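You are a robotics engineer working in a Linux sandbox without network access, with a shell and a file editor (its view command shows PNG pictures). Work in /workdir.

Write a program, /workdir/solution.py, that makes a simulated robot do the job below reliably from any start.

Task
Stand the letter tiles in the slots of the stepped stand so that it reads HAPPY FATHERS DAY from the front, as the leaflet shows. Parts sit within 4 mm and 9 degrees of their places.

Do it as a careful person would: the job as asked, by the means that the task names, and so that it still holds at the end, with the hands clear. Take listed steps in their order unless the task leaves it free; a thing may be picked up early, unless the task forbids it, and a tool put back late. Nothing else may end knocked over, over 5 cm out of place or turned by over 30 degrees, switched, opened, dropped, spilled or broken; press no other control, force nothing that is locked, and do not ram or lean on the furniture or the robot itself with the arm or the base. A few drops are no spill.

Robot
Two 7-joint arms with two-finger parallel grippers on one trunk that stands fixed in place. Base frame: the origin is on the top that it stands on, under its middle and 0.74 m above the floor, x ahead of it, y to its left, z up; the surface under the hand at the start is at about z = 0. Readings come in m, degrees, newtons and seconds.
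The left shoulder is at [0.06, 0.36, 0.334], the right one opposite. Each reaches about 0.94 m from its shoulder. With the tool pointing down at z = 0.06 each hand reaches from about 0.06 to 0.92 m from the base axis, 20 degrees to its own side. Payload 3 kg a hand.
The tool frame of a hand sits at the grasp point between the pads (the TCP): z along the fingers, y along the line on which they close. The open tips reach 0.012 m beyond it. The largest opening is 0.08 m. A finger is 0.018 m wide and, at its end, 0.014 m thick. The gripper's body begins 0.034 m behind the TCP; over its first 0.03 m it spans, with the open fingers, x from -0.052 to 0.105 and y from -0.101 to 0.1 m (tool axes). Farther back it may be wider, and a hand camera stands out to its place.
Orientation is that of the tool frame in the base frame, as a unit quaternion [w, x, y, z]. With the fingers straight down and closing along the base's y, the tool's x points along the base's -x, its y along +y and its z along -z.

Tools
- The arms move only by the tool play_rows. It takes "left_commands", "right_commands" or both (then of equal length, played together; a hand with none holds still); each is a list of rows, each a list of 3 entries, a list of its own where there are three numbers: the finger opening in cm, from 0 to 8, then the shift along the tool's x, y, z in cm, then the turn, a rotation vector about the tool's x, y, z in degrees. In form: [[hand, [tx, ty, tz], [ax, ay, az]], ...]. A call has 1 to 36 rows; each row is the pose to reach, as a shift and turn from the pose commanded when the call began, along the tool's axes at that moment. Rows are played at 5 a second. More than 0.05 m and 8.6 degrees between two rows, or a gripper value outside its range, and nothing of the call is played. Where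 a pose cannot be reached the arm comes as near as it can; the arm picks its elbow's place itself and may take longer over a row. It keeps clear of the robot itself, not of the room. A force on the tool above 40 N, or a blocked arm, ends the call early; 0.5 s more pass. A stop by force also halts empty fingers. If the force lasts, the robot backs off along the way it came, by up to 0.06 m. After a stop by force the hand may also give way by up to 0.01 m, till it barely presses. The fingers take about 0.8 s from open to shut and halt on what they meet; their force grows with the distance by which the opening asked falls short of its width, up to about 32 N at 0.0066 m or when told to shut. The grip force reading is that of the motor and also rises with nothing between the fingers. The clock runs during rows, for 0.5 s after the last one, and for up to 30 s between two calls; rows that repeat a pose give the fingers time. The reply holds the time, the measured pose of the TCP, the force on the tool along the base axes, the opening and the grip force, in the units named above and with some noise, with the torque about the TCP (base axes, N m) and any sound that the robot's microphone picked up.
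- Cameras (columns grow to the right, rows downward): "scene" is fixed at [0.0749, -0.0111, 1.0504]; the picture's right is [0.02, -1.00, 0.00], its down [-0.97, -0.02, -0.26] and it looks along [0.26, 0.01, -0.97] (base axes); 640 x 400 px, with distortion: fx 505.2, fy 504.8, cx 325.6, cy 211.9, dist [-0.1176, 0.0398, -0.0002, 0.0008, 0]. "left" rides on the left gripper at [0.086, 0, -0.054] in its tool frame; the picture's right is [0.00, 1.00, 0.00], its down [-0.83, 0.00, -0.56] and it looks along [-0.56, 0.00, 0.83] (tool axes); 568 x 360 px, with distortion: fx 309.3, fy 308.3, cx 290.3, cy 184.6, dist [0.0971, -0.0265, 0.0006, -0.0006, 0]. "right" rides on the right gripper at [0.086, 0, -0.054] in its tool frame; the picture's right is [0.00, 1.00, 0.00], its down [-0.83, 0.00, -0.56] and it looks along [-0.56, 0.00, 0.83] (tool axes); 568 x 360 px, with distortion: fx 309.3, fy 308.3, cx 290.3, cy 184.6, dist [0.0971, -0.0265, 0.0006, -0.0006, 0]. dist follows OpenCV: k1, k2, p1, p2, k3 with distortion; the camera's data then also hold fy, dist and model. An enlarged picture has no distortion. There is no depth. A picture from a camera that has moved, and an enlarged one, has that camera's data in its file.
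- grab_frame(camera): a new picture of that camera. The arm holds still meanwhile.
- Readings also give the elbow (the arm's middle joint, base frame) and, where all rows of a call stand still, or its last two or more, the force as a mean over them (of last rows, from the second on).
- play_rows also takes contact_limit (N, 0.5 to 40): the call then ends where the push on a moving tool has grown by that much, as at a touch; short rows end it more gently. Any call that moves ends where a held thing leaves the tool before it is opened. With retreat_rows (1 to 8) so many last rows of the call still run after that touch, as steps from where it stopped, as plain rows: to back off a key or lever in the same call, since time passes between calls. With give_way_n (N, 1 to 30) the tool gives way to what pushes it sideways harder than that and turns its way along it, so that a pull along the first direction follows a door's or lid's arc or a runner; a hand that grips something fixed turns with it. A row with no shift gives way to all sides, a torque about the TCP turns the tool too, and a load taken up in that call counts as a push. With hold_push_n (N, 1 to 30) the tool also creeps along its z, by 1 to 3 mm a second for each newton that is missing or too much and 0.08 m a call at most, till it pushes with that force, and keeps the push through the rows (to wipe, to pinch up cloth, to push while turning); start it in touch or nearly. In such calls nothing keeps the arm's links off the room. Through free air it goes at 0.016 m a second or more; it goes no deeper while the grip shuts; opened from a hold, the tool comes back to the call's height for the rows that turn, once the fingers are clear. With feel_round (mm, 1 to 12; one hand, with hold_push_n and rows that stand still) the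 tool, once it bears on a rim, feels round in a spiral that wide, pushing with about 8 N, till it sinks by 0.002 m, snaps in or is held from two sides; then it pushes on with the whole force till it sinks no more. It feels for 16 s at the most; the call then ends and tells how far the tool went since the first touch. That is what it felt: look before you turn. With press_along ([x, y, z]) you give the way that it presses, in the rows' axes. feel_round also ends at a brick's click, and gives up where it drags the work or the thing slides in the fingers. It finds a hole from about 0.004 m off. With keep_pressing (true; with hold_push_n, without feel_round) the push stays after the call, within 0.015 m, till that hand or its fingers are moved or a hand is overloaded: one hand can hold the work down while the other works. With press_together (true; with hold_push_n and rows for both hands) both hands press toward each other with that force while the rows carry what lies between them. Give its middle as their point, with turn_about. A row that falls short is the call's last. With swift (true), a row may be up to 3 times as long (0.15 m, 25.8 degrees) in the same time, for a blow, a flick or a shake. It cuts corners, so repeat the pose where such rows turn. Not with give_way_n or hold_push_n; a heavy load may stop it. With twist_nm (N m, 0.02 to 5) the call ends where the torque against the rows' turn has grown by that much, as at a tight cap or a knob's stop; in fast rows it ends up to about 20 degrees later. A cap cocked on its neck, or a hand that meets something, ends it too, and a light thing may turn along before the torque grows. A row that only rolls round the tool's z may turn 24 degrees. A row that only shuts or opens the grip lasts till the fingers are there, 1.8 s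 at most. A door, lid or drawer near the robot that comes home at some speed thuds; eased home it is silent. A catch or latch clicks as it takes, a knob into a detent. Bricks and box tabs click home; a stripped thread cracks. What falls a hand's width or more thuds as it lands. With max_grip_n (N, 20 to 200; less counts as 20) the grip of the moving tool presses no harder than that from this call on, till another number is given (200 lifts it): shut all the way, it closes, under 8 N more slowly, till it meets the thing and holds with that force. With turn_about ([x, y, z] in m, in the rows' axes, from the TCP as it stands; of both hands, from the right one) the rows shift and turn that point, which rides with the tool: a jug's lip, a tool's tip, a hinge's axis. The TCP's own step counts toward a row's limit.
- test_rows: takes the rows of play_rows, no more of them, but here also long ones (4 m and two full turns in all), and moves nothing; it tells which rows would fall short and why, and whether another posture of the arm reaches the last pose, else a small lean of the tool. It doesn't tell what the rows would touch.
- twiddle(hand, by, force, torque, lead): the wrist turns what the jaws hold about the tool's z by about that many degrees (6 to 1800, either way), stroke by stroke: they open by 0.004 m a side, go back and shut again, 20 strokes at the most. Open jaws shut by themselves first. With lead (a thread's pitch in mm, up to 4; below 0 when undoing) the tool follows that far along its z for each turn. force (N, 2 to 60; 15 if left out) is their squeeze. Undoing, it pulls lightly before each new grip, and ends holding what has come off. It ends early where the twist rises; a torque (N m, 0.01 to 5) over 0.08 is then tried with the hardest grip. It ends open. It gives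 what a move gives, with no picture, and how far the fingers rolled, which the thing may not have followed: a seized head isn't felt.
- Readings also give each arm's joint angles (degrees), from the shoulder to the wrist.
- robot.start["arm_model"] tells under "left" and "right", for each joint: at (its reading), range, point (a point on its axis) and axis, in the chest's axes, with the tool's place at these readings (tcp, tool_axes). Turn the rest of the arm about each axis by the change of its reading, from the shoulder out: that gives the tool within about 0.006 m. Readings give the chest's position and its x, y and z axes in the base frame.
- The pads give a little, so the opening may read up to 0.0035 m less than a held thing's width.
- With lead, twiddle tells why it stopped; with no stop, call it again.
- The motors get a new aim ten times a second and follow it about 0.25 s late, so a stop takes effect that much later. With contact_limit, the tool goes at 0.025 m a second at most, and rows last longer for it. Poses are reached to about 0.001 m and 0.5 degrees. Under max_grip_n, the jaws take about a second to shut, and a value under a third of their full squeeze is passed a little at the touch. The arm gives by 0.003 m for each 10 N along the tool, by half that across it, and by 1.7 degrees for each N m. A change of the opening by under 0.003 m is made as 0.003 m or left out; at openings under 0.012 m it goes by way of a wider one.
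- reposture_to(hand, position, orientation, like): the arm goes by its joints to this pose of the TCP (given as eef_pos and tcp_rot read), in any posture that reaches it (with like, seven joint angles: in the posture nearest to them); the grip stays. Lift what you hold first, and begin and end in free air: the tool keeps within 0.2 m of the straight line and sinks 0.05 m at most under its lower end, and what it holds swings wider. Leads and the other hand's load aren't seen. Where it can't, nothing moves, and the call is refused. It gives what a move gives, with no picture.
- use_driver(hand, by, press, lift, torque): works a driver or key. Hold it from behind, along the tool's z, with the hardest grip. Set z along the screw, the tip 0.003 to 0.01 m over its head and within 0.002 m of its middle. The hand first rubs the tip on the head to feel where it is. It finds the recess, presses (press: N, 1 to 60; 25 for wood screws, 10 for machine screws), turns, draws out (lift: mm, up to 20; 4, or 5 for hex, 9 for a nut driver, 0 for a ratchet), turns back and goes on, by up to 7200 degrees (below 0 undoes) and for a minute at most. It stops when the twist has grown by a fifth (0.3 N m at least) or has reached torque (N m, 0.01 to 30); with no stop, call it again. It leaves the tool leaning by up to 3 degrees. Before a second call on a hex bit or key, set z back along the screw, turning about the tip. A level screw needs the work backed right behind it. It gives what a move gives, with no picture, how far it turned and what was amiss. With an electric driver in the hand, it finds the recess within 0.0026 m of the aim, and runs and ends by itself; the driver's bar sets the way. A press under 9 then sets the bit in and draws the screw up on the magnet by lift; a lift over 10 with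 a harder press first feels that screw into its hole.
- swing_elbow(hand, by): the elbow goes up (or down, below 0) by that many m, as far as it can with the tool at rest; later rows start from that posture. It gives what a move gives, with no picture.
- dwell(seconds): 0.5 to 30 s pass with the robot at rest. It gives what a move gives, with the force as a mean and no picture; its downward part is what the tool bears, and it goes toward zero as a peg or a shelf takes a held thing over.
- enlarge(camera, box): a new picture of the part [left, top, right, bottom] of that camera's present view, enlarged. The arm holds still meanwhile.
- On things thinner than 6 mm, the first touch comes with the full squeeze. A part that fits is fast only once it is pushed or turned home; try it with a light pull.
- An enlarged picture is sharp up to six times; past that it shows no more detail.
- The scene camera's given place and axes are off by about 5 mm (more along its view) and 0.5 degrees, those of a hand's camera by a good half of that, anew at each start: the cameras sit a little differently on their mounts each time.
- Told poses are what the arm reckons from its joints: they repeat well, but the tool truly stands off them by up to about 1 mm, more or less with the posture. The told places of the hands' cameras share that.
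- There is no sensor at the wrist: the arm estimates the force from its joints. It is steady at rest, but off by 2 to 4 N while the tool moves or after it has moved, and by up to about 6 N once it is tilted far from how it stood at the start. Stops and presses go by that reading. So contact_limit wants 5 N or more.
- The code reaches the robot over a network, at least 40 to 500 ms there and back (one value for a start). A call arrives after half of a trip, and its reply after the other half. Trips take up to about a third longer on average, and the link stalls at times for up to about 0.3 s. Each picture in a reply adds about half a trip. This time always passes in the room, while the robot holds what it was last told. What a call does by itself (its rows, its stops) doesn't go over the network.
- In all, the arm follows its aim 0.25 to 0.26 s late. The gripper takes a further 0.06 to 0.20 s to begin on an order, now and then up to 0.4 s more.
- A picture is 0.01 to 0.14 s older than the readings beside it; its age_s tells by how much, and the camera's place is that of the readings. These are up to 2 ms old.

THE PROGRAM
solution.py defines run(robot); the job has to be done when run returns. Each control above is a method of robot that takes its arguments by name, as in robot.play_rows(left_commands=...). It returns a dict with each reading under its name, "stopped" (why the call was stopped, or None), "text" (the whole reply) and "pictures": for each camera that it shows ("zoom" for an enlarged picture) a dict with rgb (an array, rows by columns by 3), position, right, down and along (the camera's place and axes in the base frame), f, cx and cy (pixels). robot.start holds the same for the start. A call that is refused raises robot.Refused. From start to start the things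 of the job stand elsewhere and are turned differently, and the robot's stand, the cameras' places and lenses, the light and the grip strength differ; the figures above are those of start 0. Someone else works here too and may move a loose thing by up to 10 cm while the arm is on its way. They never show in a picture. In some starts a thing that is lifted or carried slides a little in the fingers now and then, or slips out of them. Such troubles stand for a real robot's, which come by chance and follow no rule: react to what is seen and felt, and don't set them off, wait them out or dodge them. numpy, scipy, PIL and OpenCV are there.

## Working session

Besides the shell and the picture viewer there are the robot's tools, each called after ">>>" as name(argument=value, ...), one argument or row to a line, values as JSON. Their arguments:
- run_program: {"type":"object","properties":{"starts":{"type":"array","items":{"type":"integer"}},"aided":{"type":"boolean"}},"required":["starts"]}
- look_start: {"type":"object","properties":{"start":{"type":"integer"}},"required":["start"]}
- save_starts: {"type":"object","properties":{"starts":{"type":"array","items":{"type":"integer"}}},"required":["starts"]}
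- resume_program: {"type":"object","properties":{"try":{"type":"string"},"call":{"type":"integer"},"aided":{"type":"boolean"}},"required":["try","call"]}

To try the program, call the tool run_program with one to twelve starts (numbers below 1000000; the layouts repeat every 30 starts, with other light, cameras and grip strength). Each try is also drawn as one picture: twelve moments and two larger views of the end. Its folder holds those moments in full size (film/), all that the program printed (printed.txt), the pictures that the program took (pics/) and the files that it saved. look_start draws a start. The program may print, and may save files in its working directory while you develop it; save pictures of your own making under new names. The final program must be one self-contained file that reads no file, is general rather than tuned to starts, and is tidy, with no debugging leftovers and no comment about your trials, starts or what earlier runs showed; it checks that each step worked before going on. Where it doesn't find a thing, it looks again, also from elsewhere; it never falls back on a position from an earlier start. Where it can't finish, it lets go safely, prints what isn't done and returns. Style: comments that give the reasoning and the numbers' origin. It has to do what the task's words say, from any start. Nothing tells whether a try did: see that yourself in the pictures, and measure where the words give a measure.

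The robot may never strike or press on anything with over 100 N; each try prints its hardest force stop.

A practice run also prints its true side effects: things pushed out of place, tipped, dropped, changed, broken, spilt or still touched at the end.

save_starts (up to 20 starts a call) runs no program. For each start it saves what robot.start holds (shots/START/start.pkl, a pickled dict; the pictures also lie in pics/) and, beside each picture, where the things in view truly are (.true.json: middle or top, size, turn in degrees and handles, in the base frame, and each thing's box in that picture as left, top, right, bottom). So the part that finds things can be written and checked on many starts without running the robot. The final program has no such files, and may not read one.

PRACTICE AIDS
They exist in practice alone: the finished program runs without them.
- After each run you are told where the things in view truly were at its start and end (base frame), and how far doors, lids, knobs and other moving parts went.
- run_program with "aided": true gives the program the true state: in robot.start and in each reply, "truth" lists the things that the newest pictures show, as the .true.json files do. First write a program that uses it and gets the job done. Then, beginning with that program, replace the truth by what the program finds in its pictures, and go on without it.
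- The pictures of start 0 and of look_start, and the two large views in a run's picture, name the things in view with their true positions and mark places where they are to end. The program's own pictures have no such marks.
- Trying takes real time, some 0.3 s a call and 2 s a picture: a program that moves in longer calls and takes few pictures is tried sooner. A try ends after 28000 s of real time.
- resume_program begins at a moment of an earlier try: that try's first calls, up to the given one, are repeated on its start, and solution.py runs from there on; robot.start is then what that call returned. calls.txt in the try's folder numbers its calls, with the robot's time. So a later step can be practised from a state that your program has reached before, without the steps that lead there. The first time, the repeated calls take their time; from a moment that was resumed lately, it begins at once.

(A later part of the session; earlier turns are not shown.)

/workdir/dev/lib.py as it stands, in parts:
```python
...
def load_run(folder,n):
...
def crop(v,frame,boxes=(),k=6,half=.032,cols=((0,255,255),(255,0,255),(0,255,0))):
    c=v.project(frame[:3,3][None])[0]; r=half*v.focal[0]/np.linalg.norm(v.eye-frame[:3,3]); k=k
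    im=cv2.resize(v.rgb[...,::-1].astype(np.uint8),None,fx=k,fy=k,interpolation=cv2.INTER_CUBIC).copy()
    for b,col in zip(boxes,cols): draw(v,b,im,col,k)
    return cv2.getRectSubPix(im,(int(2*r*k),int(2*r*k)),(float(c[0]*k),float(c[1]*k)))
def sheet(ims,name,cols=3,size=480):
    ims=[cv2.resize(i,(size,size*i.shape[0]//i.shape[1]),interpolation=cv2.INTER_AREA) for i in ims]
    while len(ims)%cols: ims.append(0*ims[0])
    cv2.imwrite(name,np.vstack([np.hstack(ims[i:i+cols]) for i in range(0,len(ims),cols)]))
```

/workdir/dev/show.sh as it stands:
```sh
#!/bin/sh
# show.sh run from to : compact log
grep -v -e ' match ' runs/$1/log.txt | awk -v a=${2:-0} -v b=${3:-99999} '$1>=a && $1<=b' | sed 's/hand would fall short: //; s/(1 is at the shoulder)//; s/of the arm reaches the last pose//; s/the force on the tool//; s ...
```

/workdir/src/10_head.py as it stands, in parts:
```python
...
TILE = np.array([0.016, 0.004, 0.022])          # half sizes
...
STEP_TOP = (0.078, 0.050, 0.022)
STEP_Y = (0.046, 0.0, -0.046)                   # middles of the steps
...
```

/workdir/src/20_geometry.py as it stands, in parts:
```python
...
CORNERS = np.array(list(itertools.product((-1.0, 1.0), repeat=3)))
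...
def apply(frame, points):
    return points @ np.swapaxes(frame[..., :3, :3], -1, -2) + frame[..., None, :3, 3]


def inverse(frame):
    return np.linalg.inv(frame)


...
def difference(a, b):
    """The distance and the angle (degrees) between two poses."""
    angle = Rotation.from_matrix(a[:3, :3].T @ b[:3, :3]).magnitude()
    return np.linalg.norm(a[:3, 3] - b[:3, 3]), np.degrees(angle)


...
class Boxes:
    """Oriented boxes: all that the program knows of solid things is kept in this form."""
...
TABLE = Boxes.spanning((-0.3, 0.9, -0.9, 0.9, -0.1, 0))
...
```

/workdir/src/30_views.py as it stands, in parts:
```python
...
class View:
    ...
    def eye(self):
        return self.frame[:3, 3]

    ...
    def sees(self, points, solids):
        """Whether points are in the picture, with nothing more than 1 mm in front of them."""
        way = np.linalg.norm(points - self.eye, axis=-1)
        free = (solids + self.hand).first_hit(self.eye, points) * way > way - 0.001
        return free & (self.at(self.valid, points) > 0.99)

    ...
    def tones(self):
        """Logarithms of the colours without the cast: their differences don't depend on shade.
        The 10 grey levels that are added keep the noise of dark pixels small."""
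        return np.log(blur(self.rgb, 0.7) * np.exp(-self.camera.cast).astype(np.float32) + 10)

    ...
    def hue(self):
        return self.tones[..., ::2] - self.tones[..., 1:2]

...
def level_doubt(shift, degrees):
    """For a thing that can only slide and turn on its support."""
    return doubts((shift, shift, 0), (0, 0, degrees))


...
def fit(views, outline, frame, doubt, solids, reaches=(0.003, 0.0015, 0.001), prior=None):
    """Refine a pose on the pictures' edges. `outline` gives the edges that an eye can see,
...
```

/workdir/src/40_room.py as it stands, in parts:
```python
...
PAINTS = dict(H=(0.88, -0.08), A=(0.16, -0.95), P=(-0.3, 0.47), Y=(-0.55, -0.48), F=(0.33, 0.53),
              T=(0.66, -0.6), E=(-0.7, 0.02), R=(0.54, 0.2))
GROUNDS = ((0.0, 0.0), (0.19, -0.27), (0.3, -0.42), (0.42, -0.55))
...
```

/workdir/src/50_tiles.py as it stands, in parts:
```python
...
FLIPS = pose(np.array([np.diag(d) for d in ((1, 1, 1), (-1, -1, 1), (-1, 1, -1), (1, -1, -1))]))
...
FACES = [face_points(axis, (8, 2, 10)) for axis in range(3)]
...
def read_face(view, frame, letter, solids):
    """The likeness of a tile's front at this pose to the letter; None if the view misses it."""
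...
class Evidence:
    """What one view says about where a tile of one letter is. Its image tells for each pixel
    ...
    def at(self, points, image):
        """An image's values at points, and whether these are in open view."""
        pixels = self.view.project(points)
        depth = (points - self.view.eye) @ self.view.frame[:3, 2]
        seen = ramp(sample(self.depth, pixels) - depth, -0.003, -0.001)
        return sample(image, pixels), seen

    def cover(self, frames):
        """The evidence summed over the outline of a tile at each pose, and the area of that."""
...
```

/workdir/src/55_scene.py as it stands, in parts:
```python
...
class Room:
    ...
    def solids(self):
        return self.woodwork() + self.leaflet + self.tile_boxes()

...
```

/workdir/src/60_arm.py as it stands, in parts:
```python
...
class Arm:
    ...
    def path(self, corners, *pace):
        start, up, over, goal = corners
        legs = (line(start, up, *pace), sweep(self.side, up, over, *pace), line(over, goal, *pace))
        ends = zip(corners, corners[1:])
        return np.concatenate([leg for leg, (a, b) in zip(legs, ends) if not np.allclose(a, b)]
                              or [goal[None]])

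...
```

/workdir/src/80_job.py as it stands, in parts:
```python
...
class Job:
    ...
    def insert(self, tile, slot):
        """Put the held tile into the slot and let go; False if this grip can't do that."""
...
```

>>> run_program(
  starts=[31,42,83,37],
  aided=true,
)

```text
start 31: the program ran to its end; ended at 7368 s after 3432 calls; force stops 1, the hardest at 40 N; side effects: none; picture: runs/018_start31/film.png
truly, at the start (base frame, m): letter stand middle [0.28, -0.012, 0.039], turned -8.0 degrees; letter tile middle [0.25, 0.218, 0.027], turned -90.0 degrees; letter tile middle [0.335, -0.301, 0.027], turned -90.0 degrees; letter tile middle [0.42, 0.311, 0.027], turned -90.0 degrees; letter tile middle [0.25, -0.27, 0.027], turned -90.0 degrees; letter tile middle [0.25, 0.28, 0.027], turned -90.0 degrees; letter tile middle [0.25, -0.208, 0.027], turned -90.0 degrees; letter tile middle [0.335, 0.218, 0.027], turned -90.0 degrees; letter tile middle [0.335, -0.239, 0.027], turned -90.0 degrees; letter tile middle [0.335, 0.28, 0.027], turned -90.0 degrees; letter tile middle [0.42, -0.239, 0.027], turned -90.0 degrees; letter tile middle [0.335, 0.342, 0.027], turned -90.0 degrees; letter tile middle [0.25, -0.332, 0.027], turned -90.0 degrees; letter tile middle [0.42, 0.249, 0.027], turned -90.0 degrees; letter tile middle [0.25, 0.342, 0.027], turned -90.0 degrees; letter tile middle [0.42, -0.301, 0.027], turned -90.0 degrees
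truly, at the end (base frame, m): letter stand middle [0.288, -0.018, 0.039], turned -6.0 degrees; letter tile middle [0.287, -0.026, 0.061], turned -6.0 degrees; letter tile middle [0.268, -0.079, 0.026], turned 79.0 degrees; letter tile middle [0.332, 0.016, 0.089], turned -7.0 degrees; letter tile middle [0.292, 0.019, 0.089], turned -6.0 degrees; letter tile middle [0.322, -0.076, 0.033], turned -6.0 degrees; letter tile middle [0.168, -0.013, 0.061], turned -6.0 degrees; letter tile middle [0.207, -0.017, 0.061], turned -6.0 degrees; letter tile middle [0.247, -0.022, 0.061], turned -6.0 degrees; letter tile middle [0.212, 0.028, 0.089], turned -6.0 degrees; letter tile middle [0.326, -0.03, 0.061], turned -6.0 degrees; letter tile middle [0.368, -0.034, 0.066], turned -43.0 degrees; letter tile middle [0.407, -0.039, 0.061], turned -6.0 degrees; letter tile middle [0.52, -0.31, 0.004], turned 0.0 degrees; letter tile middle [0.252, 0.024, 0.089], turned -6.0 degrees; letter tile middle [0.372, 0.011, 0.089], turned -6.0 degrees
solution.py:1830: RuntimeWarning: invalid value encountered in arccos
  _log('CHOOSE', slot, t.letter, _P(t.frame), 'read' if t.read else '', arm.side, 'xyz'[abs(G[:3, 1]).argmax()], 'lean %.0f' % np.degrees(np.arccos(-(t.frame @ G)[2, 2])), 'front' if (G[:3, :3] @ CAMERA_AT)[1] < -.02 else 'blind', 'g%d' % g, 'slot' if into else _P(place))
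HAPPY, letter 5: the tile left the fingers
HAPPY, letter 4: the tile left the fingers
HAPPY, letter 4: the fingertips didn't touch the Y
FATHERS, letter 1: the tile left the fingers
FATHERS, letter 5: the tile left the fingers
DAY, letter 3: the Y needs another grip
DAY, letter 3: the arm stopped on its way
DAY, letter 2: the tile left the fingers
FATHERS, letter 7: the arm stopped on its way
FATHERS, letter 6: the arm stopped on its way
DAY, letter 1: the D didn't stay where it was put
DAY, letter 1: the tile left the fingers
Not in place: D of DAY, A of DAY
clock 7368 cpu 1623 pics 511

start 42: the program ran to its end; ended at 2709 s after 1205 calls; force stops 0; side effects: none; picture: runs/018_start42/film.png
truly, at the start (base frame, m): letter stand middle [0.367, 0.083, 0.039], turned -177.0 degrees; letter tile middle [0.25, 0.218, 0.027], turned -90.0 degrees; letter tile middle [0.335, -0.301, 0.027], turned -90.0 degrees; letter tile middle [0.42, 0.311, 0.027], turned -90.0 degrees; letter tile middle [0.25, -0.27, 0.027], turned -90.0 degrees; letter tile middle [0.25, 0.28, 0.027], turned -90.0 degrees; letter tile middle [0.25, -0.208, 0.027], turned -90.0 degrees; letter tile middle [0.335, 0.218, 0.027], turned -90.0 degrees; letter tile middle [0.335, -0.239, 0.027], turned -90.0 degrees; letter tile middle [0.335, 0.28, 0.027], turned -90.0 degrees; letter tile middle [0.42, -0.239, 0.027], turned -90.0 degrees; letter tile middle [0.335, 0.342, 0.027], turned -90.0 degrees; letter tile middle [0.25, -0.332, 0.027], turned -90.0 degrees; letter tile middle [0.42, 0.249, 0.027], turned -90.0 degrees; letter tile middle [0.25, 0.342, 0.027], turned -90.0 degrees; letter tile middle [0.42, -0.301, 0.027], turned -90.0 degrees
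truly, at the end (base frame, m): letter stand middle [0.367, 0.083, 0.039], turned -177.0 degrees; letter tile middle [0.367, 0.092, 0.061], turned -177.0 degrees; letter tile middle [0.446, 0.095, 0.061], turned -177.0 degrees; letter tile middle [0.369, 0.045, 0.089], turned -177.0 degrees; letter tile middle [0.329, 0.043, 0.089], turned -177.0 degrees; letter tile middle [0.289, 0.041, 0.089], turned -177.0 degrees; letter tile middle [0.486, 0.097, 0.061], turned -177.0 degrees; letter tile middle [0.364, 0.137, 0.033], turned -177.0 degrees; letter tile middle [0.407, 0.093, 0.061], turned -176.0 degrees; letter tile middle [0.449, 0.05, 0.089], turned -177.0 degrees; letter tile middle [0.327, 0.089, 0.061], turned -177.0 degrees; letter tile middle [0.287, 0.086, 0.061], turned -177.0 degrees; letter tile middle [0.247, 0.085, 0.061], turned -177.0 degrees; letter tile middle [0.404, 0.139, 0.033], turned -177.0 degrees; letter tile middle [0.409, 0.048, 0.089], turned -177.0 degrees; letter tile middle [0.325, 0.135, 0.033], turned -177.0 degrees
solution.py:1830: RuntimeWarning: invalid value encountered in arccos
  _log('CHOOSE', slot, t.letter, _P(t.frame), 'read' if t.read else '', arm.side, 'xyz'[abs(G[:3, 1]).argmax()], 'lean %.0f' % np.degrees(np.arccos(-(t.frame @ G)[2, 2])), 'front' if (G[:3, :3] @ CAMERA_AT)[1] < -.02 else 'blind', 'g%d' % g, 'slot' if into else _P(place))
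HAPPY, letter 5: the arm stopped on its way
FATHERS, letter 3: the tile left the fingers
FATHERS, letter 3: the T isn't where it was
FATHERS, letter 3: the T isn't where it was
FATHERS, letter 3: the T isn't where it was
FATHERS, letter 3: the T isn't where it was
FATHERS, letter 5: the tile left the fingers
FATHERS, letter 2: the tile left the fingers
DAY, letter 1: the tile left the fingers
DAY, letter 1: the D isn't where it was
DAY, letter 1: the D isn't where it was
FATHERS, letter 3: the T didn't stay where it was put
The stand reads HAPPY FATHERS DAY
clock 2709 cpu 470 pics 214

start 83: the program ran to its end; ended at 3045 s after 1515 calls; force stops 0; side effects: none; picture: runs/018_start83/film.png
truly, at the start (base frame, m): letter stand middle [0.241, 0.05, 0.039], turned -104.0 degrees; letter tile middle [0.2, 0.268, 0.027], turned -90.0 degrees; letter tile middle [0.285, -0.251, 0.027], turned -90.0 degrees; letter tile middle [0.37, 0.361, 0.027], turned -90.0 degrees; letter tile middle [0.2, -0.22, 0.027], turned -90.0 degrees; letter tile middle [0.2, 0.33, 0.027], turned -90.0 degrees; letter tile middle [0.2, -0.158, 0.027], turned -90.0 degrees; letter tile middle [0.285, 0.268, 0.027], turned -90.0 degrees; letter tile middle [0.285, -0.189, 0.027], turned -90.0 degrees; letter tile middle [0.285, 0.33, 0.027], turned -90.0 degrees; letter tile middle [0.37, -0.189, 0.027], turned -90.0 degrees; letter tile middle [0.285, 0.392, 0.027], turned -90.0 degrees; letter tile middle [0.2, -0.282, 0.027], turned -90.0 degrees; letter tile middle [0.37, 0.299, 0.027], turned -90.0 degrees; letter tile middle [0.2, 0.392, 0.027], turned -90.0 degrees; letter tile middle [0.37, -0.251, 0.027], turned -90.0 degrees
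truly, at the end (base frame, m): letter stand middle [0.241, 0.049, 0.039], turned -104.0 degrees; letter tile middle [0.298, 0.117, 0.089], turned -105.0 degrees; letter tile middle [0.189, 0.062, 0.033], turned -105.0 degrees; letter tile middle [0.278, 0.039, 0.089], turned -105.0 degrees; letter tile middle [0.268, 0.0, 0.089], turned -105.0 degrees; letter tile middle [0.258, -0.038, 0.089], turned -104.0 degrees; letter tile middle [0.263, 0.167, 0.061], turned -104.0 degrees; letter tile middle [0.288, 0.078, 0.089], turned -105.0 degrees; letter tile middle [0.243, 0.09, 0.061], turned -104.0 degrees; letter tile middle [0.233, 0.051, 0.061], turned -105.0 degrees; letter tile middle [0.224, 0.012, 0.061], turned -105.0 degrees; letter tile middle [0.213, -0.026, 0.061], turned -104.0 degrees; letter tile middle [0.204, -0.065, 0.061], turned -104.0 degrees; letter tile middle [0.198, 0.101, 0.033], turned -104.0 degrees; letter tile middle [0.253, 0.128, 0.061], turned -104.0 degrees; letter tile middle [0.179, 0.023, 0.033], turned -104.0 degrees
HAPPY, letter 2: the tile left the fingers
HAPPY, letter 2: the arm stopped on its way
HAPPY, letter 2: the tile left the fingers
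FATHERS, letter 1: the tile left the fingers
FATHERS, letter 5: the tile left the fingers
solution.py:1830: RuntimeWarning: invalid value encountered in arccos
  _log('CHOOSE', slot, t.letter, _P(t.frame), 'read' if t.read else '', arm.side, 'xyz'[abs(G[:3, 1]).argmax()], 'lean %.0f' % np.degrees(np.arccos(-(t.frame @ G)[2, 2])), 'front' if (G[:3, :3] @ CAMERA_AT)[1] < -.02 else 'blind', 'g%d' % g, 'slot' if into else _P(place))
DAY, letter 3: the tile left the fingers
The stand reads HAPPY FATHERS DAY
clock 3046 cpu 527 pics 222

start 37: the program ran to its end; ended at 3005 s after 1395 calls; force stops 1, the hardest at 101 N; side effects: none; picture: runs/018_start37/film.png
truly, at the start (base frame, m): letter stand middle [0.273, -0.03, 0.039], turned -161.0 degrees; letter tile middle [0.25, 0.218, 0.027], turned -90.0 degrees; letter tile middle [0.335, -0.301, 0.027], turned -90.0 degrees; letter tile middle [0.42, 0.311, 0.027], turned -90.0 degrees; letter tile middle [0.25, -0.27, 0.027], turned -90.0 degrees; letter tile middle [0.25, 0.28, 0.027], turned -90.0 degrees; letter tile middle [0.25, -0.208, 0.027], turned -90.0 degrees; letter tile middle [0.335, 0.218, 0.027], turned -90.0 degrees; letter tile middle [0.335, -0.239, 0.027], turned -90.0 degrees; letter tile middle [0.335, 0.28, 0.027], turned -90.0 degrees; letter tile middle [0.42, -0.239, 0.027], turned -90.0 degrees; letter tile middle [0.335, 0.342, 0.027], turned -90.0 degrees; letter tile middle [0.25, -0.332, 0.027], turned -90.0 degrees; letter tile middle [0.42, 0.249, 0.027], turned -90.0 degrees; letter tile middle [0.25, 0.342, 0.027], turned -90.0 degrees; letter tile middle [0.42, -0.301, 0.027], turned -90.0 degrees
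truly, at the end (base frame, m): letter stand middle [0.273, -0.03, 0.039], turned -161.0 degrees; letter tile middle [0.271, -0.022, 0.061], turned -160.0 degrees; letter tile middle [0.255, 0.022, 0.033], turned -161.0 degrees; letter tile middle [0.286, -0.066, 0.089], turned -161.0 degrees; letter tile middle [0.248, -0.079, 0.089], turned -161.0 degrees; letter tile middle [0.211, -0.092, 0.089], turned 19.0 degrees; letter tile middle [0.384, 0.018, 0.061], turned -160.0 degrees; letter tile middle [0.347, 0.004, 0.061], turned -161.0 degrees; letter tile middle [0.309, -0.009, 0.061], turned -161.0 degrees; letter tile middle [0.361, -0.039, 0.089], turned -161.0 degrees; letter tile middle [0.233, -0.035, 0.061], turned -161.0 degrees; letter tile middle [0.195, -0.048, 0.061], turned -161.0 degrees; letter tile middle [0.158, -0.061, 0.061], turned -161.0 degrees; letter tile middle [0.293, 0.034, 0.033], turned -161.0 degrees; letter tile middle [0.324, -0.052, 0.089], turned -161.0 degrees; letter tile middle [0.218, 0.008, 0.033], turned -161.0 degrees
HAPPY, letter 3: the tile left the fingers
HAPPY, letter 5: the tile left the fingers
HAPPY, letter 5: the fingertips didn't touch the Y
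HAPPY, letter 4: the arm stopped on its way
HAPPY, letter 4: the tile left the fingers
HAPPY, letter 4: the tile left the fingers
FATHERS, letter 4: the H isn't where it was
FATHERS, letter 4: the tile left the fingers
FATHERS, letter 4: the tile left the fingers
HAPPY, letter 4: the tile left the fingers
The stand reads HAPPY FATHERS DAY
clock 3005 cpu 463 pics 214
```

```bash
cd /workdir; grep -n -e 'passed its' -e MISHAP -e DROP -e SHOVE runs/018_start37/log.txt | sed 's/  */ /g' | cut -c1-110
```

```text
37: 170 DROP 14 21 [331. 60. 168.] z[ -2. 2. -10.] y[7. 7. 0.]
39: 171 MISHAP the tile left the fingers
66: 226 FORCED SHOVE
69: 255 SHOVE True [440. 108. 4.] z[-10. -2. 0.] y[ -0. -0. -10.]
114: 472 DROP 1 25 [251. 264. 170.] z[-7. 0. -7.] y[ 0. 10. -0.]
116: 473 MISHAP the tile left the fingers
143: 532 FORCED SHOVE
144: 572 MISHAP the fingertips didn't touch the Y
206: 860 MISHAP the arm stopped on its way
209: 882 DROP 14 17 [ 253. -111. 169.] z[ -1. -1. -10.] y[ 5. -9. -0.]
210: 884 MISHAP the tile left the fingers
231: 929 FORCED SHOVE
234: 965 SHOVE True [ 332. -130. 94.] z[-9. -3. -0.] y[ 3. -8. 6.]
263: 1063 STOP passed its limit at 101 N (the readings None
271: 1110 MISHAP the tile left the fingers
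382: 1681 MISHAP the H isn't where it was
399: 1776 DROP 11 17 [259. 62. 168.] z[ 2. 1. -10.] y[ 7. -7. 1.]
401: 1778 MISHAP the tile left the fingers
416: 1829 FORCED SHOVE
419: 1859 SHOVE True [151. 120. 4.] z[10. 0. 0.] y[ 0. 0. -10.]
457: 2024 MISHAP the tile left the fingers
578: 2488 MISHAP the tile left the fingers
```

```bash
cd /workdir && W=165 sh dev/show.sh 018_start37 470 1115 | grep -v -e ' stand v' -e 'changed by' -e 'sank and'
```

```text
 472 DROP 1 25 [251. 264. 170.] z[-7. 0. -7.] y[ 0. 10. -0.]
 473 STOP None thud
 473 MISHAP the tile left the fingers
 490 search Y ['0.99 [274. 267. 18.]']
 532 search Y ['0.99 [274. 266. 18.]']
 532 FOUND Y [274. 266. 18.] z[ 1. 10. 0.] y[-0. -0. 10.] False err [-0. -1. 0.] tilt 90/90
 532 claim Y None False
 532 FORCED SHOVE
 572 MISHAP the fingertips didn't touch the Y
 591 search Y ['1.00 [300. 331. 18.]']
 636 FOUND Y [300. 331. 18.] z[-3. 10. 0.] y[ 0. -0. 10.] False err [0. 0. 0.] tilt 90/90
 636 claim Y None False
 636 CHOOSE (0, 4) Y [300. 331. 18.] z[-3. 10. 0.] y[ 0. -0. 10.] right z lean 0 blind g1167 [160. 111. 4.] z[ 5. -9. 0.] y[-0. 0. 10.]
 657 tile v53 0.88 [ 0.1 0. -0. ] [0. 0.1 0. ]
 687 tile v54 1.00 [-0.6 0.4 -0.1] [-0. -0. -0.8]
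 692 release [-0.2 0.5 0. ] [-0. 0.1 -0.2]
 694 tile v55 1.00 [-0.3 0. 0.2] [ 0. -0.1 -0. ]
 694 claim Y None False
 719 CHOOSE (0, 4) Y [160. 111. 4.] z[ 5. -9. 0.] y[-0. 0. 10.] left x lean 45 blind g251 slot
 731 tile v56 1.00 [-0.5 0. 0.4] [0. 0. 0.]
 750 tile v57 1.00 [ 0.6 0.1 -0.5] [ 0.4 -0.2 0. ]
 773 tile v59 1.00 [-0.3 0. -0.1] [0.1 0. 0. ]
 782 release [-0.3 -0. 0.5] [ 0.1 0. -0.1]
 784 tile v61 1.00 [-0.1 -0.2 -0.2] [-1.5 -0. 0.4]
 793 tile v62 1.00 [ 0.2 0.2 -0.2] [ 1.3 0.4 -0.2]
 793 claim Y (0, 4) True
 804 CHOOSE (0, 1) A [250. 341. 27.] z[ 0. 0. 10.] y[10. 0. 0.] right x lean 0 blind g330 slot
 814 tile v63 1.00 [-0.5 -0.3 0. ] [ 0. 0. -0.4]
 828 tile v64 1.00 [ 0.1 -0.2 0.1] [0.6 0. 0.1]
 834 tile v65 1.00 [-0.3 -0. 0.1] [-0.1 -0. -0.1]
 837 release [-0.5 -0.3 8.2] [-0.1 -0. -0. ]
 839 tile v66 0.95 [-0.5 -0.2 0.7] [-1.7 -0.3 0.2]
 846 tile v67 0.97 [-0.1 0.3 0. ] [2.9 1.1 0.6]
 846 claim A (0, 1) True
 856 CHOOSE (0, 3) P [ 249. -270. 27.] z[ 0. 0. 10.] y[10. -0. 0.] left y lean 10 blind g823 slot
 860 play ended [-2.7 0.3 -1.5] [-0.1 -0.3 0.2] [-0.9, 0.5, 2.5] [71.3, 28.7, 1.7, 111.5, 4.4, 30.0, -21.3]
 860 MISHAP the arm stopped on its way
 861 CHOOSE (0, 3) P [ 249. -270. 27.] z[ 0. 0. 10.] y[10. -0. 0.] left y lean 10 blind g823 slot
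 867 tile v68 0.95 [ 0.3 -0.4 0. ] [0. 0. 0.1]
 882 DROP 14 17 [ 253. -111. 169.] z[ -1. -1. -10.] y[ 5. -9. -0.]
 884 MISHAP the tile left the fingers
 903 search P ['0.86 [283. -80. 94.]']
 929 search P ['0.95 [283. -80. 94.]']
 929 FOUND P [283. -80. 94.] z[-9. -3. -0.] y[ 3. -8. 6.] False err [-1. -0. 1.] tilt 90/90
 929 claim P None False
 929 FORCED SHOVE
 956 play ended [-1.5 0.3 -5.4] [0.1 0. 0. ] [-1.1, 0.0, 1.4] [70.0, 11.4, -4.2, 142.2, 34.2, 20.8, -99.9]
 965 SHOVE True [ 332. -130. 94.] z[-9. -3. -0.] y[ 3. -8. 6.]
 982 search P ['0.97 [285. -80. 93.]']
 1011 search P ['0.95 [285. -80. 94.]']
 1011 FOUND P [285. -80. 94.] z[-9. -3. -0.] y[ 3. -7. 6.] False err [-0. 0. 1.] tilt 91/90
 1011 claim P None False
 1011 CHOOSE (0, 3) P [285. -80. 94.] z[-9. -3. -0.] y[ 3. -7. 6.] left z lean 8 front g1157 [340. 131. 16.] z[ 9. -5. 0.] y[5. 9. 0.]
 1058 tile v82 0.98 [1.3 0.1 0.3] [-0.2 -0.2 0.1]
 1063 STOP passed its limit at 101 N (the readings None
 1063 play ended [-23.8 -2.1 37.7] [-125.7 0.5 -71.8] [-2.9, -0.7, 3.8] [40.6, 12.0, -10.3, 159.7, 127.4, 40.2, -43.8]
 1063 release [-26.3 1.8 4.1] [ -1.2 144.7 0. ]
 1066 tile v83 1.00 [0. 0.5 5.1] [ 1.9 0. -0. ]
 1066 claim P None True
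 1066 CHOOSE (0, 3) P [345. 129. 16.] z[ 8. -5. 0.] y[5. 8. 0.] read left y lean 45 blind g395 [160. 111. 22.] z[ 0. 0. 10.] y[-5. -9. 0.]
 1094 tile v84 1.00 [ 0. -0.8 0.5] [ 0. 0. -0.]
 1110 STOP the held thing left the tool; the comman thud
 1110 MISHAP the tile left the fingers
```

```bash
cd /workdir && cat > dev/t_read.py <<'EOF'
"""marks of the four flips for the logged fit: t_read.py RUN letter n..."""
import sys; sys.path.insert(0,'/workdir/dev')
from lib import *
F='runs/'+sys.argv[1]; c=sys.argv[2]; ims=[]
for n in map(int,sys.argv[3:]):
    v,r=load_run(F,n); t=min(r.tiles,key=lambda t:difference(t.frame,v.fit)[0]+(t.letter!=c)); t.resting=False
    tr=min([t for t in v.d['truth'] if 'tile' in t['name']],key=lambda t:np.linalg.norm(v.fit[:3,3]-t['centre']))
    print(n,np.array([read_face(v,v.fit@f,c,r.solids()) for f in FLIPS],float),t.read,tr['yaw'],tr['tilt'])
    ims.append(crop(v,v.fit,[],k=3,half=.04))
sheet(ims,'/tmp/o.png',4,280)
EOF
python3 dev/t_read.py 018_start37 Y 57 59 61 62
```

```text
57 [   nan -0.013    nan  0.262] False 19.0 180
59 [   nan -0.001    nan  0.171] False 20.0 179
61 [nan  0. nan nan] False 19.0 180
62 [0.526   nan   nan   nan] False 19.0 180
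```

View /tmp/o.png

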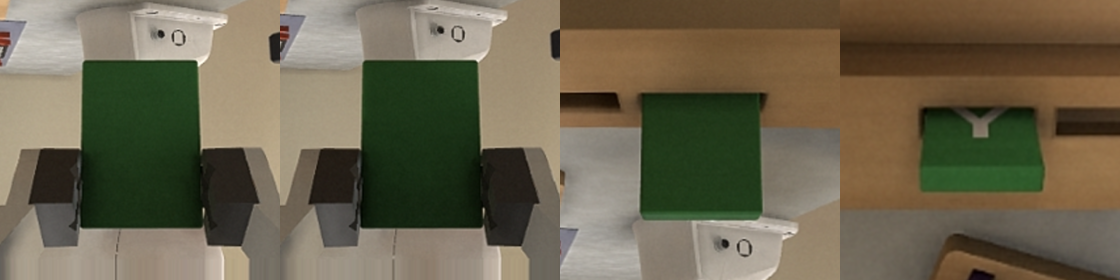

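```bash
cd /workdir && cat > dev/brief.sh <<'EOF'
#!/bin/sh
# brief.sh run from to : decisions and troubles only
W=${W:-150} sh dev/show.sh $1 $2 $3 | grep -v -e ' stand v' -e 'changed by' -e 'sank and' -e 'play ended' -e 'felt round' -e 'claim . None' -e ' test' -e 'FORCED' -e 'left the tool' -e 'STOP None' | awk '/ tile v/{if($4<0.7) print; next} {print}' | sed 's/\.\([] ]\)/\1/g; s/-0\([] ]\)/0\1/g; s/\[ /[/g; s/ CHOOSE//; s/ lean / /'
EOF
sh dev/brief.sh 018_start42 500 2800 | grep -v release | head -90
```

```text
 514 DROP 3 18 [347 -184 167] z[0 0 -10] y[2 10 0]
 516 MISHAP the tile left the fingers
 532 search T ['0.43 [398 -132 4]']
 575 search T ['0.84 [398 -132 4]']
 575 FOUND T [398 -132 4] z[5 8 0] y[0 0 -10] True err [0 -1 0] tilt 90/90
 627 SHOVE True [398 -87 4] z[5 8 0] y[0 0 -10]
 644 search T ['0.56 [398 -98 4]']
 680 search T ['0.89 [397 -98 4]']
 680 FOUND T [397 -98 4] z[5 8 0] y[0 0 -10] True err [0 0 0] tilt 90/90
 680 (1, 2) T [397 -98 4] z[5 8 0] y[0 0 -10] read right z 0 front g969 [360 -86 4] z[9 -5 0] y[0 0 -10]
 737 (1, 2) T [359 -87 4] z[9 -5 0] y[0 0 -10] read right x 30 blind g101 slot
 760 tile v69 0.06 [0.3 0 0 ] [0 0.2 0 ]
 760 MISHAP the T isn't where it was
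 782 search T ['0.38 [360 -87 4]']
 818 search T ['0.91 [360 -86 4]']
 818 FOUND T [360 -86 4] z[9 -5 0] y[0 0 -10] True err [1 0 0] tilt 90/90
 818 (1, 2) T [360 -86 4] z[9 -5 0] y[0 0 -10] read right x 30 blind g101 slot
 841 tile v76 0.05 [0.3 0 0.2] [0 0.1 0 ]
 841 MISHAP the T isn't where it was
 866 search T ['0.40 [359 -87 4]']
 902 search T ['0.91 [359 -86 4]']
 902 FOUND T [359 -86 4] z[9 -5 0] y[0 0 -10] True err [0 0 0] tilt 90/90
 902 (1, 2) T [359 -86 4] z[9 -5 0] y[0 0 -10] read right x 30 blind g101 slot
 926 tile v83 0.07 [0.2 0 -0.4] [0 0.2 0 ]
 926 MISHAP the T isn't where it was
 948 search T ['0.35 [360 -87 4]']
 986 search T ['0.88 [359 -86 4]']
 986 FOUND T [359 -86 4] z[9 -5 0] y[0 0 -10] True err [0 0 0] tilt 90/90
 986 (1, 2) T [359 -86 4] z[9 -5 0] y[0 0 -10] read right x 30 blind g101 slot
 1009 tile v90 0.04 [0.3 0 0.1] [0 0.1 0 ]
 1009 MISHAP the T isn't where it was
 1032 search T ['0.37 [360 -87 4]']
 1068 search T ['0.90 [359 -86 4]']
 1068 FOUND T [359 -86 4] z[9 -5 0] y[0 0 -10] True err [0 0 0] tilt 90/90
 1083 (1, 4) E [420 -240 27] z[0 0 10] y[10 0 0] read left x 10 front g313 slot
 1109 DROP 20 21 [331 73 168] z[0 2 -10] y[10 1 0]
 1110 MISHAP the tile left the fingers
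 1128 search E ['0.92 [290 134 26]']
 1168 search E ['0.98 [290 134 26]']
 1168 FOUND E [290 134 26] z[6 8 0] y[0 0 -10] True err [0 0 0] tilt 90/90
 1215 SHOVE True [370 -82 4] z[9 -5 0] y[0 0 -10]
 1231 search T ['0.45 [369 -83 4]']
 1265 search T ['0.89 [368 -82 4]']
 1265 FOUND T [368 -82 4] z[9 -5 0] y[0 0 -10] True err [0 0 0] tilt 90/90
 1265 (1, 4) E [290 134 26] z[6 8 0] y[0 0 -10] read right x 30 blind g101 slot
 1324 claim E (1, 4) True
 1339 (1, 6) S [250 -332 27] z[0 0 10] y[10 0 0] left x 20 blind g337 slot
 1390 claim S (1, 6) True
 1398 (1, 1) A [335 -301 27] z[0 0 10] y[10 0 0] read left y 0 blind g818 slot
 1425 DROP 20 21 [440 76 167] z[0 0 -10] y[1 -10 0]
 1426 MISHAP the tile left the fingers
 1452 search A ['0.92 [480 79 66]']
 1479 search A ['0.93 [480 79 66]']
 1479 FOUND A [480 79 66] z[10 0 0] y[0 -10 0] True err [0 -1 0] tilt 90/90
 1520 SHOVE True [380 -82 4] z[9 -5 0] y[0 0 -10]
 1536 search T ['0.41 [375 -83 4]']
 1572 search T ['0.88 [375 -82 4]']
 1572 FOUND T [375 -82 4] z[9 -5 0] y[0 0 -10] True err [0 0 0] tilt 90/90
 1596 (1, 1) A [480 79 66] z[10 0 0] y[0 -10 0] read left z 20 front g952 [180 -86 16] z[5 -9 0] y[-9 -5 0]
 1636 (1, 1) A [180 -86 16] z[5 -9 0] y[-9 -5 0] read left y 45 blind g795 [260 -86 22] z[0 0 10] y[5 9 0]
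 1695 (1, 1) A [261 -85 22] z[0 0 10] y[5 9 0] read left y 10 blind g755 slot
 1747 claim A (1, 1) True
 1758 (1, 3) H [251 217 27] z[0 0 10] y[10 0 0] right y 0 blind g752 slot
 1808 claim H (1, 3) True
 1820 (1, 5) R [335 342 27] z[0 0 10] y[10 0 0] read right y 0 blind g749 slot
 1859 claim R (1, 5) True
 1869 (2, 0) D [420 249 27] z[0 0 10] y[10 0 0] read left x 10 front g313 slot
 1892 DROP 14 21 [410 175 168] z[-1 1 -10] y[8 5 0]
 1894 MISHAP the tile left the fingers
 1911 search D ['0.73 [411 171 22]', '0.48 [306 351 56]']
 1935 search D ['0.73 [410 171 22]']
 1935 FOUND D [410 171 22] z[0 0 10] y[5 -9 0] True err [0 -1 0] tilt 0/0
 1985 SHOVE True [387 -82 4] z[9 -5 0] y[0 0 -10]
 2002 search T ['0.46 [383 -83 4]']
 2036 search T ['0.92 [383 -83 4]']
 2036 FOUND T [383 -83 4] z[9 -5 0] y[0 0 -10] True err [1 -1 0] tilt 90/90
 2036 (2, 0) D [410 171 22] z[0 0 10] y[5 -9 0] read right x 10 blind g335 slot
 2056 tile v164 0.38 [-0.5 -0.4 0 ] [0 0 0.2]
 2056 MISHAP the D isn't where it was
 2076 search D ['0.77 [411 172 22]', '0.51 [338 332 80]']
 2110 search D ['0.69 [410 172 22]']
 2110 FOUND D [410 172 22] z[0 0 10] y[5 -9 0] True err [0 0 0] tilt 0/0
 2143 (2, 0) D [410 172 22] z[0 0 10] y[5 -9 0] read left x 10 blind g335 slot
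 2152 tile v171 0.35 [-0.1 0.6 0 ] [0 0 -0.3]
 2152 MISHAP the D isn't where it was
 2176 search D ['0.75 [410 171 22]', '0.38 [329 314 98]']
 2199 search D ['0.72 [410 171 22]']
 2199 FOUND D [410 171 22] z[0 0 10] y[5 -9 0] True err [0 -1 0] tilt 0/0
 2199 (2, 0) D [410 171 22] z[0 0 10] y[5 -9 0] read left x 10 front g311 slot
 2266 claim D (2, 0) True
```

```bash
cd /workdir && cat > dev/t_ev.py <<'EOF'
"""picture + evidence for logged fits: t_ev.py RUN:letter:n ..."""
import sys; sys.path.insert(0,'/workdir/dev')
from lib import *
ims=[]
for a in sys.argv[1:]:
    F,c,n=a.split(':'); v,r=load_run('runs/'+F,int(n)); t=min(r.tiles,key=lambda t:difference(t.frame,v.fit)[0]+(t.letter!=c)); t.resting=False
    e=Evidence(v,c,r,np.linalg.norm(v.eye-v.fit[:3,3])); tot,area=e.cover(v.fit[None])
    f,share,tr=fit([v],tile_outline,v.fit,level_doubt(.003,5),lambda f:r.solids()+TABLE,(.001,))
    h=v.at(v.hue,apply(v.fit,CORNERS*TILE*.5)).round(2)
    print(a,'cover %.2f share %.2f'%(tot[0]/area[0],share),'hue',np.median(h,0),'tones',np.median(v.at(v.tones,apply(v.fit,CORNERS*TILE*.5)),0),'cast',v.camera.cast)
    ims.append(crop(v,v.fit,[Boxes(v.fit,TILE)],k=3,half=.05)); rgb=v.rgb; v.rgb=np.dstack([(e.image+1)*127]*3); ims.append(crop(v,v.fit,[],k=3,half=.05))
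sheet(ims,'/tmp/o.png',6,200)
EOF
python3 dev/t_ev.py 018_start42:T:69 018_start42:D:164 018_start42:D:171
```

```text
018_start42:T:69 cover -0.27 share 1.00 hue [ 0.565 -0.36 ] tones [5.282 4.738 4.379] cast [-0.036  0.    -0.021]
018_start42:D:164 cover -0.09 share 0.91 hue [ 0.08  -0.105] tones [4.313 4.227 4.117] cast [-0.036  0.    -0.021]
018_start42:D:171 cover -0.11 share 0.91 hue [ 0.08 -0.1 ] tones [4.313 4.221 4.107] cast [ 0.009  0.    -0.012]
```

View /tmp/o.png

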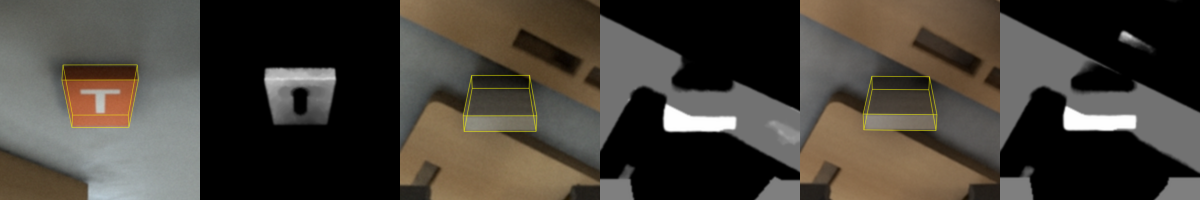

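```bash
cd /workdir && cat > dev/t_hue.py <<'EOF'
import sys,re; sys.path.insert(0,'/workdir/dev')
from lib import *
rows=[]
for F in sorted(glob.glob(W+'runs/01[478]_*')):
    ns=sorted(int(f[-11:-8]) for f in glob.glob(F+'/v*_fit.pkl'))
    for n in ns[::1 if len(ns)<200 else 2]:
        v,r=load_run(F,n)
        if len(r.tiles)<15 or not v.d['truth']: continue
        t=min(r.tiles,key=lambda t:difference(t.frame,v.fit)[0])
        tr=min([np.linalg.norm(v.fit[:3,3]-x['centre']) for x in v.d['truth'] if 'tile' in x['name']],default=1)
        if tr>.003 or (difference(t.frame,v.fit)[0]>.004): continue
        t.resting=False; eye=apply(inverse(v.fit),v.eye[None])[0]
        for ax in range(3):
            if abs(eye[ax])/np.linalg.norm(eye)<.35: continue
            p=apply(v.fit,FACES[ax]*np.where(np.arange(3)==ax,np.sign(eye),.7)); s=v.sees(p,r.solids()+TABLE)
            if s.mean()<.5: continue
            h=v.at(v.hue,p[s]); k=np.argsort(np.linalg.norm(h,axis=1))[len(h)*6//10]
            rows.append((t.letter,*h[k],abs(v.fit[2,ax]),v.at(v.tones.max(2),p[s])[k]))
        st=apply(r.stand,np.array([[x,y+.012,z] for x in(-.1,0,.1) for y,z in zip(STEP_Y,STEP_TOP)]+[[x,y-.0232,z-.01] for x in(-.1,0,.1) for y,z in zip(STEP_Y,STEP_TOP)]))
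        s=v.sees(st,r.solids()+Boxes(v.fit,TILE))
        if s.any(): k=np.random.choice(np.nonzero(s)[0]); rows.append(('w',*v.at(v.hue,st[k:k+1])[0],k<9,0))
pickle.dump(rows,open('/tmp/hue.pkl','wb'))
im=np.full((700,700,3),255,np.uint8); P=lambda a,b:(int(330+a*270),int(260-b*270))
for c,a,b,up,l in rows:
    col=dict(H=(0,0,220),A=(0,190,200),P=(220,80,0),Y=(0,150,0),F=(160,0,130),T=(0,120,255),E=(150,150,0),R=(180,100,255),S=(0,0,0),D=(170,170,170),w=(40,70,110))[c]
    cv2.circle(im,P(a,b),2,col,-1 if up>.7 else 1)
for h in (*PAINTS.values(),*GROUNDS): cv2.drawMarker(im,P(*h),(0,0,0),0,16,2)
cv2.imwrite('/tmp/o.png',im); print(len(rows))
EOF
python3 dev/t_hue.py
```

```text
1239
```

```bash
cd /workdir && sh dev/brief.sh 018_start31 100 9000 | grep -v -e release -e search -e 'claim' | awk '$1>1900' | cut -c1-125 | head -70
```

```text
 1938 (2, 2) Y [519 -310 4] z[5 -9 0] y[0 0 10] right x 30 blind g167 [520 -309 22] z[0 0 10] y[0 -10 0]
 1998 (2, 2) Y [520 -309 22] z[0 0 10] y[0 -10 0] right x 10 front g313 slot
 2013 MISHAP the Y needs another grip
 2014 (2, 2) Y [520 -310 22] z[0 0 -10] y[0 -10 0] read right x 10 front g291 [480 -129 22] z[0 0 -10] y[9 -5 0]
 2074 (2, 2) Y [480 -130 22] z[0 0 -10] y[9 -5 0] read left y 60 blind g745 [520 -309 16] z[0 -10 0] y[10 0 0]
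 2110 tile v164 0.05 [0 0 0.4] [0 -0.1 0 ]
 2129 MISHAP the arm stopped on its way
 2146 (2, 2) Y [525 -318 16] z[0 -10 0] y[10 0 0] read right y 30 blind g811 [440 111 22] z[0 0 10] y[9 5 0]
 2182 tile v167 0.50 [0.3 -0.2 0.1] [0 0.2 0 ]
 2211 (2, 2) Y [440 110 22] z[0 0 10] y[9 5 0] read left x 10 blind g335 slot
 2250 (2, 1) A [334 -301 27] z[0 0 10] y[10 0 0] read left x 0 blind g330 slot
 2271 DROP 16 17 [274 -81 174] z[0 0 -10] y[10 -2 0]
 2272 MISHAP the tile left the fingers
 2316 FOUND A [263 -50 38] z[-6 6 5] y[1 7 -7] True err [-1 0 -1] tilt 57/57
 2345 SHOVE True [290 -115 38] z[-6 6 5] y[1 7 -7]
 2396 FOUND A [263 -50 39] z[-6 6 5] y[1 7 -7] True err [-1 0 0] tilt 57/57
 2396 none (2, 1) [263 -50 39] z[-6 6 5] y[1 7 -7]
 2448 SHOVE True [290 -115 39] z[-6 6 5] y[1 7 -7]
 2499 FOUND A [264 -50 38] z[-6 6 5] y[1 7 -7] True err [-1 1 -1] tilt 57/57
 2499 none (2, 1) [264 -50 38] z[-6 6 5] y[1 7 -7]
 2537 SHOVE True [291 -115 38] z[-6 6 5] y[1 7 -7]
 2590 FOUND A [264 -51 38] z[-6 6 5] y[1 7 -7] True err [-1 0 -1] tilt 58/57
 2590 none (2, 1) [264 -51 38] z[-6 6 5] y[1 7 -7]
 2645 SHOVE True [291 -115 38] z[-6 6 5] y[1 7 -7]
 2695 FOUND A [264 -51 38] z[-6 6 5] y[1 7 -7] True err [0 0 -1] tilt 58/58
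 2695 none (2, 1) [264 -51 38] z[-6 6 5] y[1 7 -7]
 2732 SHOVE True [291 -115 38] z[-6 6 5] y[1 7 -7]
 2782 FOUND A [264 -51 38] z[-6 6 5] y[1 7 -7] True err [0 0 -1] tilt 58/58
 2804 tile v210 0.65 [0.1 0.1 0 ] [-0.2 -0.2 -0.2]
 2808 INSPECT True
 2818 (0, 4) Y [420 -301 27] z[0 0 10] y[10 0 0] read left y 0 blind g818 slot
 2860 none (2, 1) [264 -51 38] z[-6 6 5] y[1 7 -7]
 2901 SHOVE True [291 -115 38] z[-6 6 5] y[1 7 -7]
 2952 FOUND A [263 -51 38] z[-6 6 5] y[1 7 -7] True err [0 0 -1] tilt 58/58
 2952 none (2, 1) [263 -51 38] z[-6 6 5] y[1 7 -7]
 3006 SHOVE True [290 -116 38] z[-6 6 5] y[1 7 -7]
 3051 FOUND A [263 -51 38] z[-6 6 5] y[1 7 -7] True err [0 0 -1] tilt 60/59
 3051 none (2, 1) [263 -51 38] z[-6 6 5] y[1 7 -7]
 3104 SHOVE True [289 -115 38] z[-6 6 5] y[1 7 -7]
 3154 FOUND A [262 -51 38] z[-6 6 5] y[1 7 -7] True err [-1 0 -1] tilt 60/59
 3154 none (2, 1) [262 -51 38] z[-6 6 5] y[1 7 -7]
 3204 SHOVE True [289 -115 38] z[-6 6 5] y[1 7 -7]
 3250 FOUND A [275 -58 36] z[-9 4 3] y[1 7 -7] True err [0 0 0] tilt 74/74
 3250 none (2, 1) [275 -58 36] z[-9 4 3] y[1 7 -7]
 3303 SHOVE True [302 -122 36] z[-9 4 3] y[1 7 -7]
 3353 FOUND A [275 -58 36] z[-9 4 3] y[1 7 -7] True err [0 0 0] tilt 74/74
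 3353 none (2, 1) [275 -58 36] z[-9 4 3] y[1 7 -7]
 3399 SHOVE True [264 -53 36] z[-9 4 3] y[1 7 -7]
 3445 FOUND A [274 -58 37] z[-9 4 0] y[3 7 -6] True err [0 0 0] tilt 89/89
 3454 tile v253 0.36 [0.3 0 3.8] [-0.3 1.4 -0.6]
 3454 tile v253 0.34 [0.9 0.1 3.2] [-1.3 1.1 -1.3]
 3454 tile v253 0.34 [0 0.1 3.8] [-1.2 2.2 -1.2]
 3454 INSPECT False
 3493 FOUND S [416 -39 64] z[8 -1 6] y[1 10 0] True err [-1 0 0] tilt 57/56
 3538 FOUND R [371 -34 64] z[3 -1 9] y[1 10 0] True err [0 1 -1] tilt 21/22
 3579 FOUND E [330 -30 65] z[4 -1 9] y[1 10 0] True err [-1 0 0] tilt 22/22
 3601 (1, 4) E [330 -30 65] z[4 -1 9] y[1 10 0] read left y 12 blind g761 slot
 3635 (1, 6) S [416 -39 64] z[8 -1 6] y[1 10 0] read left y 37 blind g833 slot
 3749 (1, 6) S [439 111 22] z[0 0 10] y[5 -9 0] read left y nan blind g752 slot
 3862 (1, 6) S [539 -210 22] z[0 0 10] y[0 -10 0] read right y 0 blind g752 slot
 3955 (1, 6) S [540 -210 22] z[0 0 10] y[0 -10 0] read right y 10 blind g831 slot
 4002 MISHAP the arm stopped on its way
 4050 (1, 6) S [479 171 22] z[0 0 10] y[0 10 0] read left y 10 blind g831 slot
 4162 (1, 6) S [540 -209 22] z[0 0 10] y[0 -10 0] read right y 0 blind g818 slot
 4277 (1, 6) S [540 -209 22] z[0 0 10] y[0 -10 0] read left y 10 blind g759 slot
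 4384 (1, 6) S [580 -150 22] z[0 0 10] y[5 -9 0] read right y 10 blind g759 slot
 4490 (1, 6) S [540 -209 22] z[0 0 10] y[5 -9 0] read left y 20 blind g843 slot
 4584 (1, 6) S [540 -210 22] z[0 0 10] y[5 -9 0] read left y 0 blind g752 slot
 4704 MISHAP the arm stopped on its way
 4720 (1, 6) S [539 -210 22] z[0 0 10] y[5 -9 0] read right y 0 blind g752 slot
```

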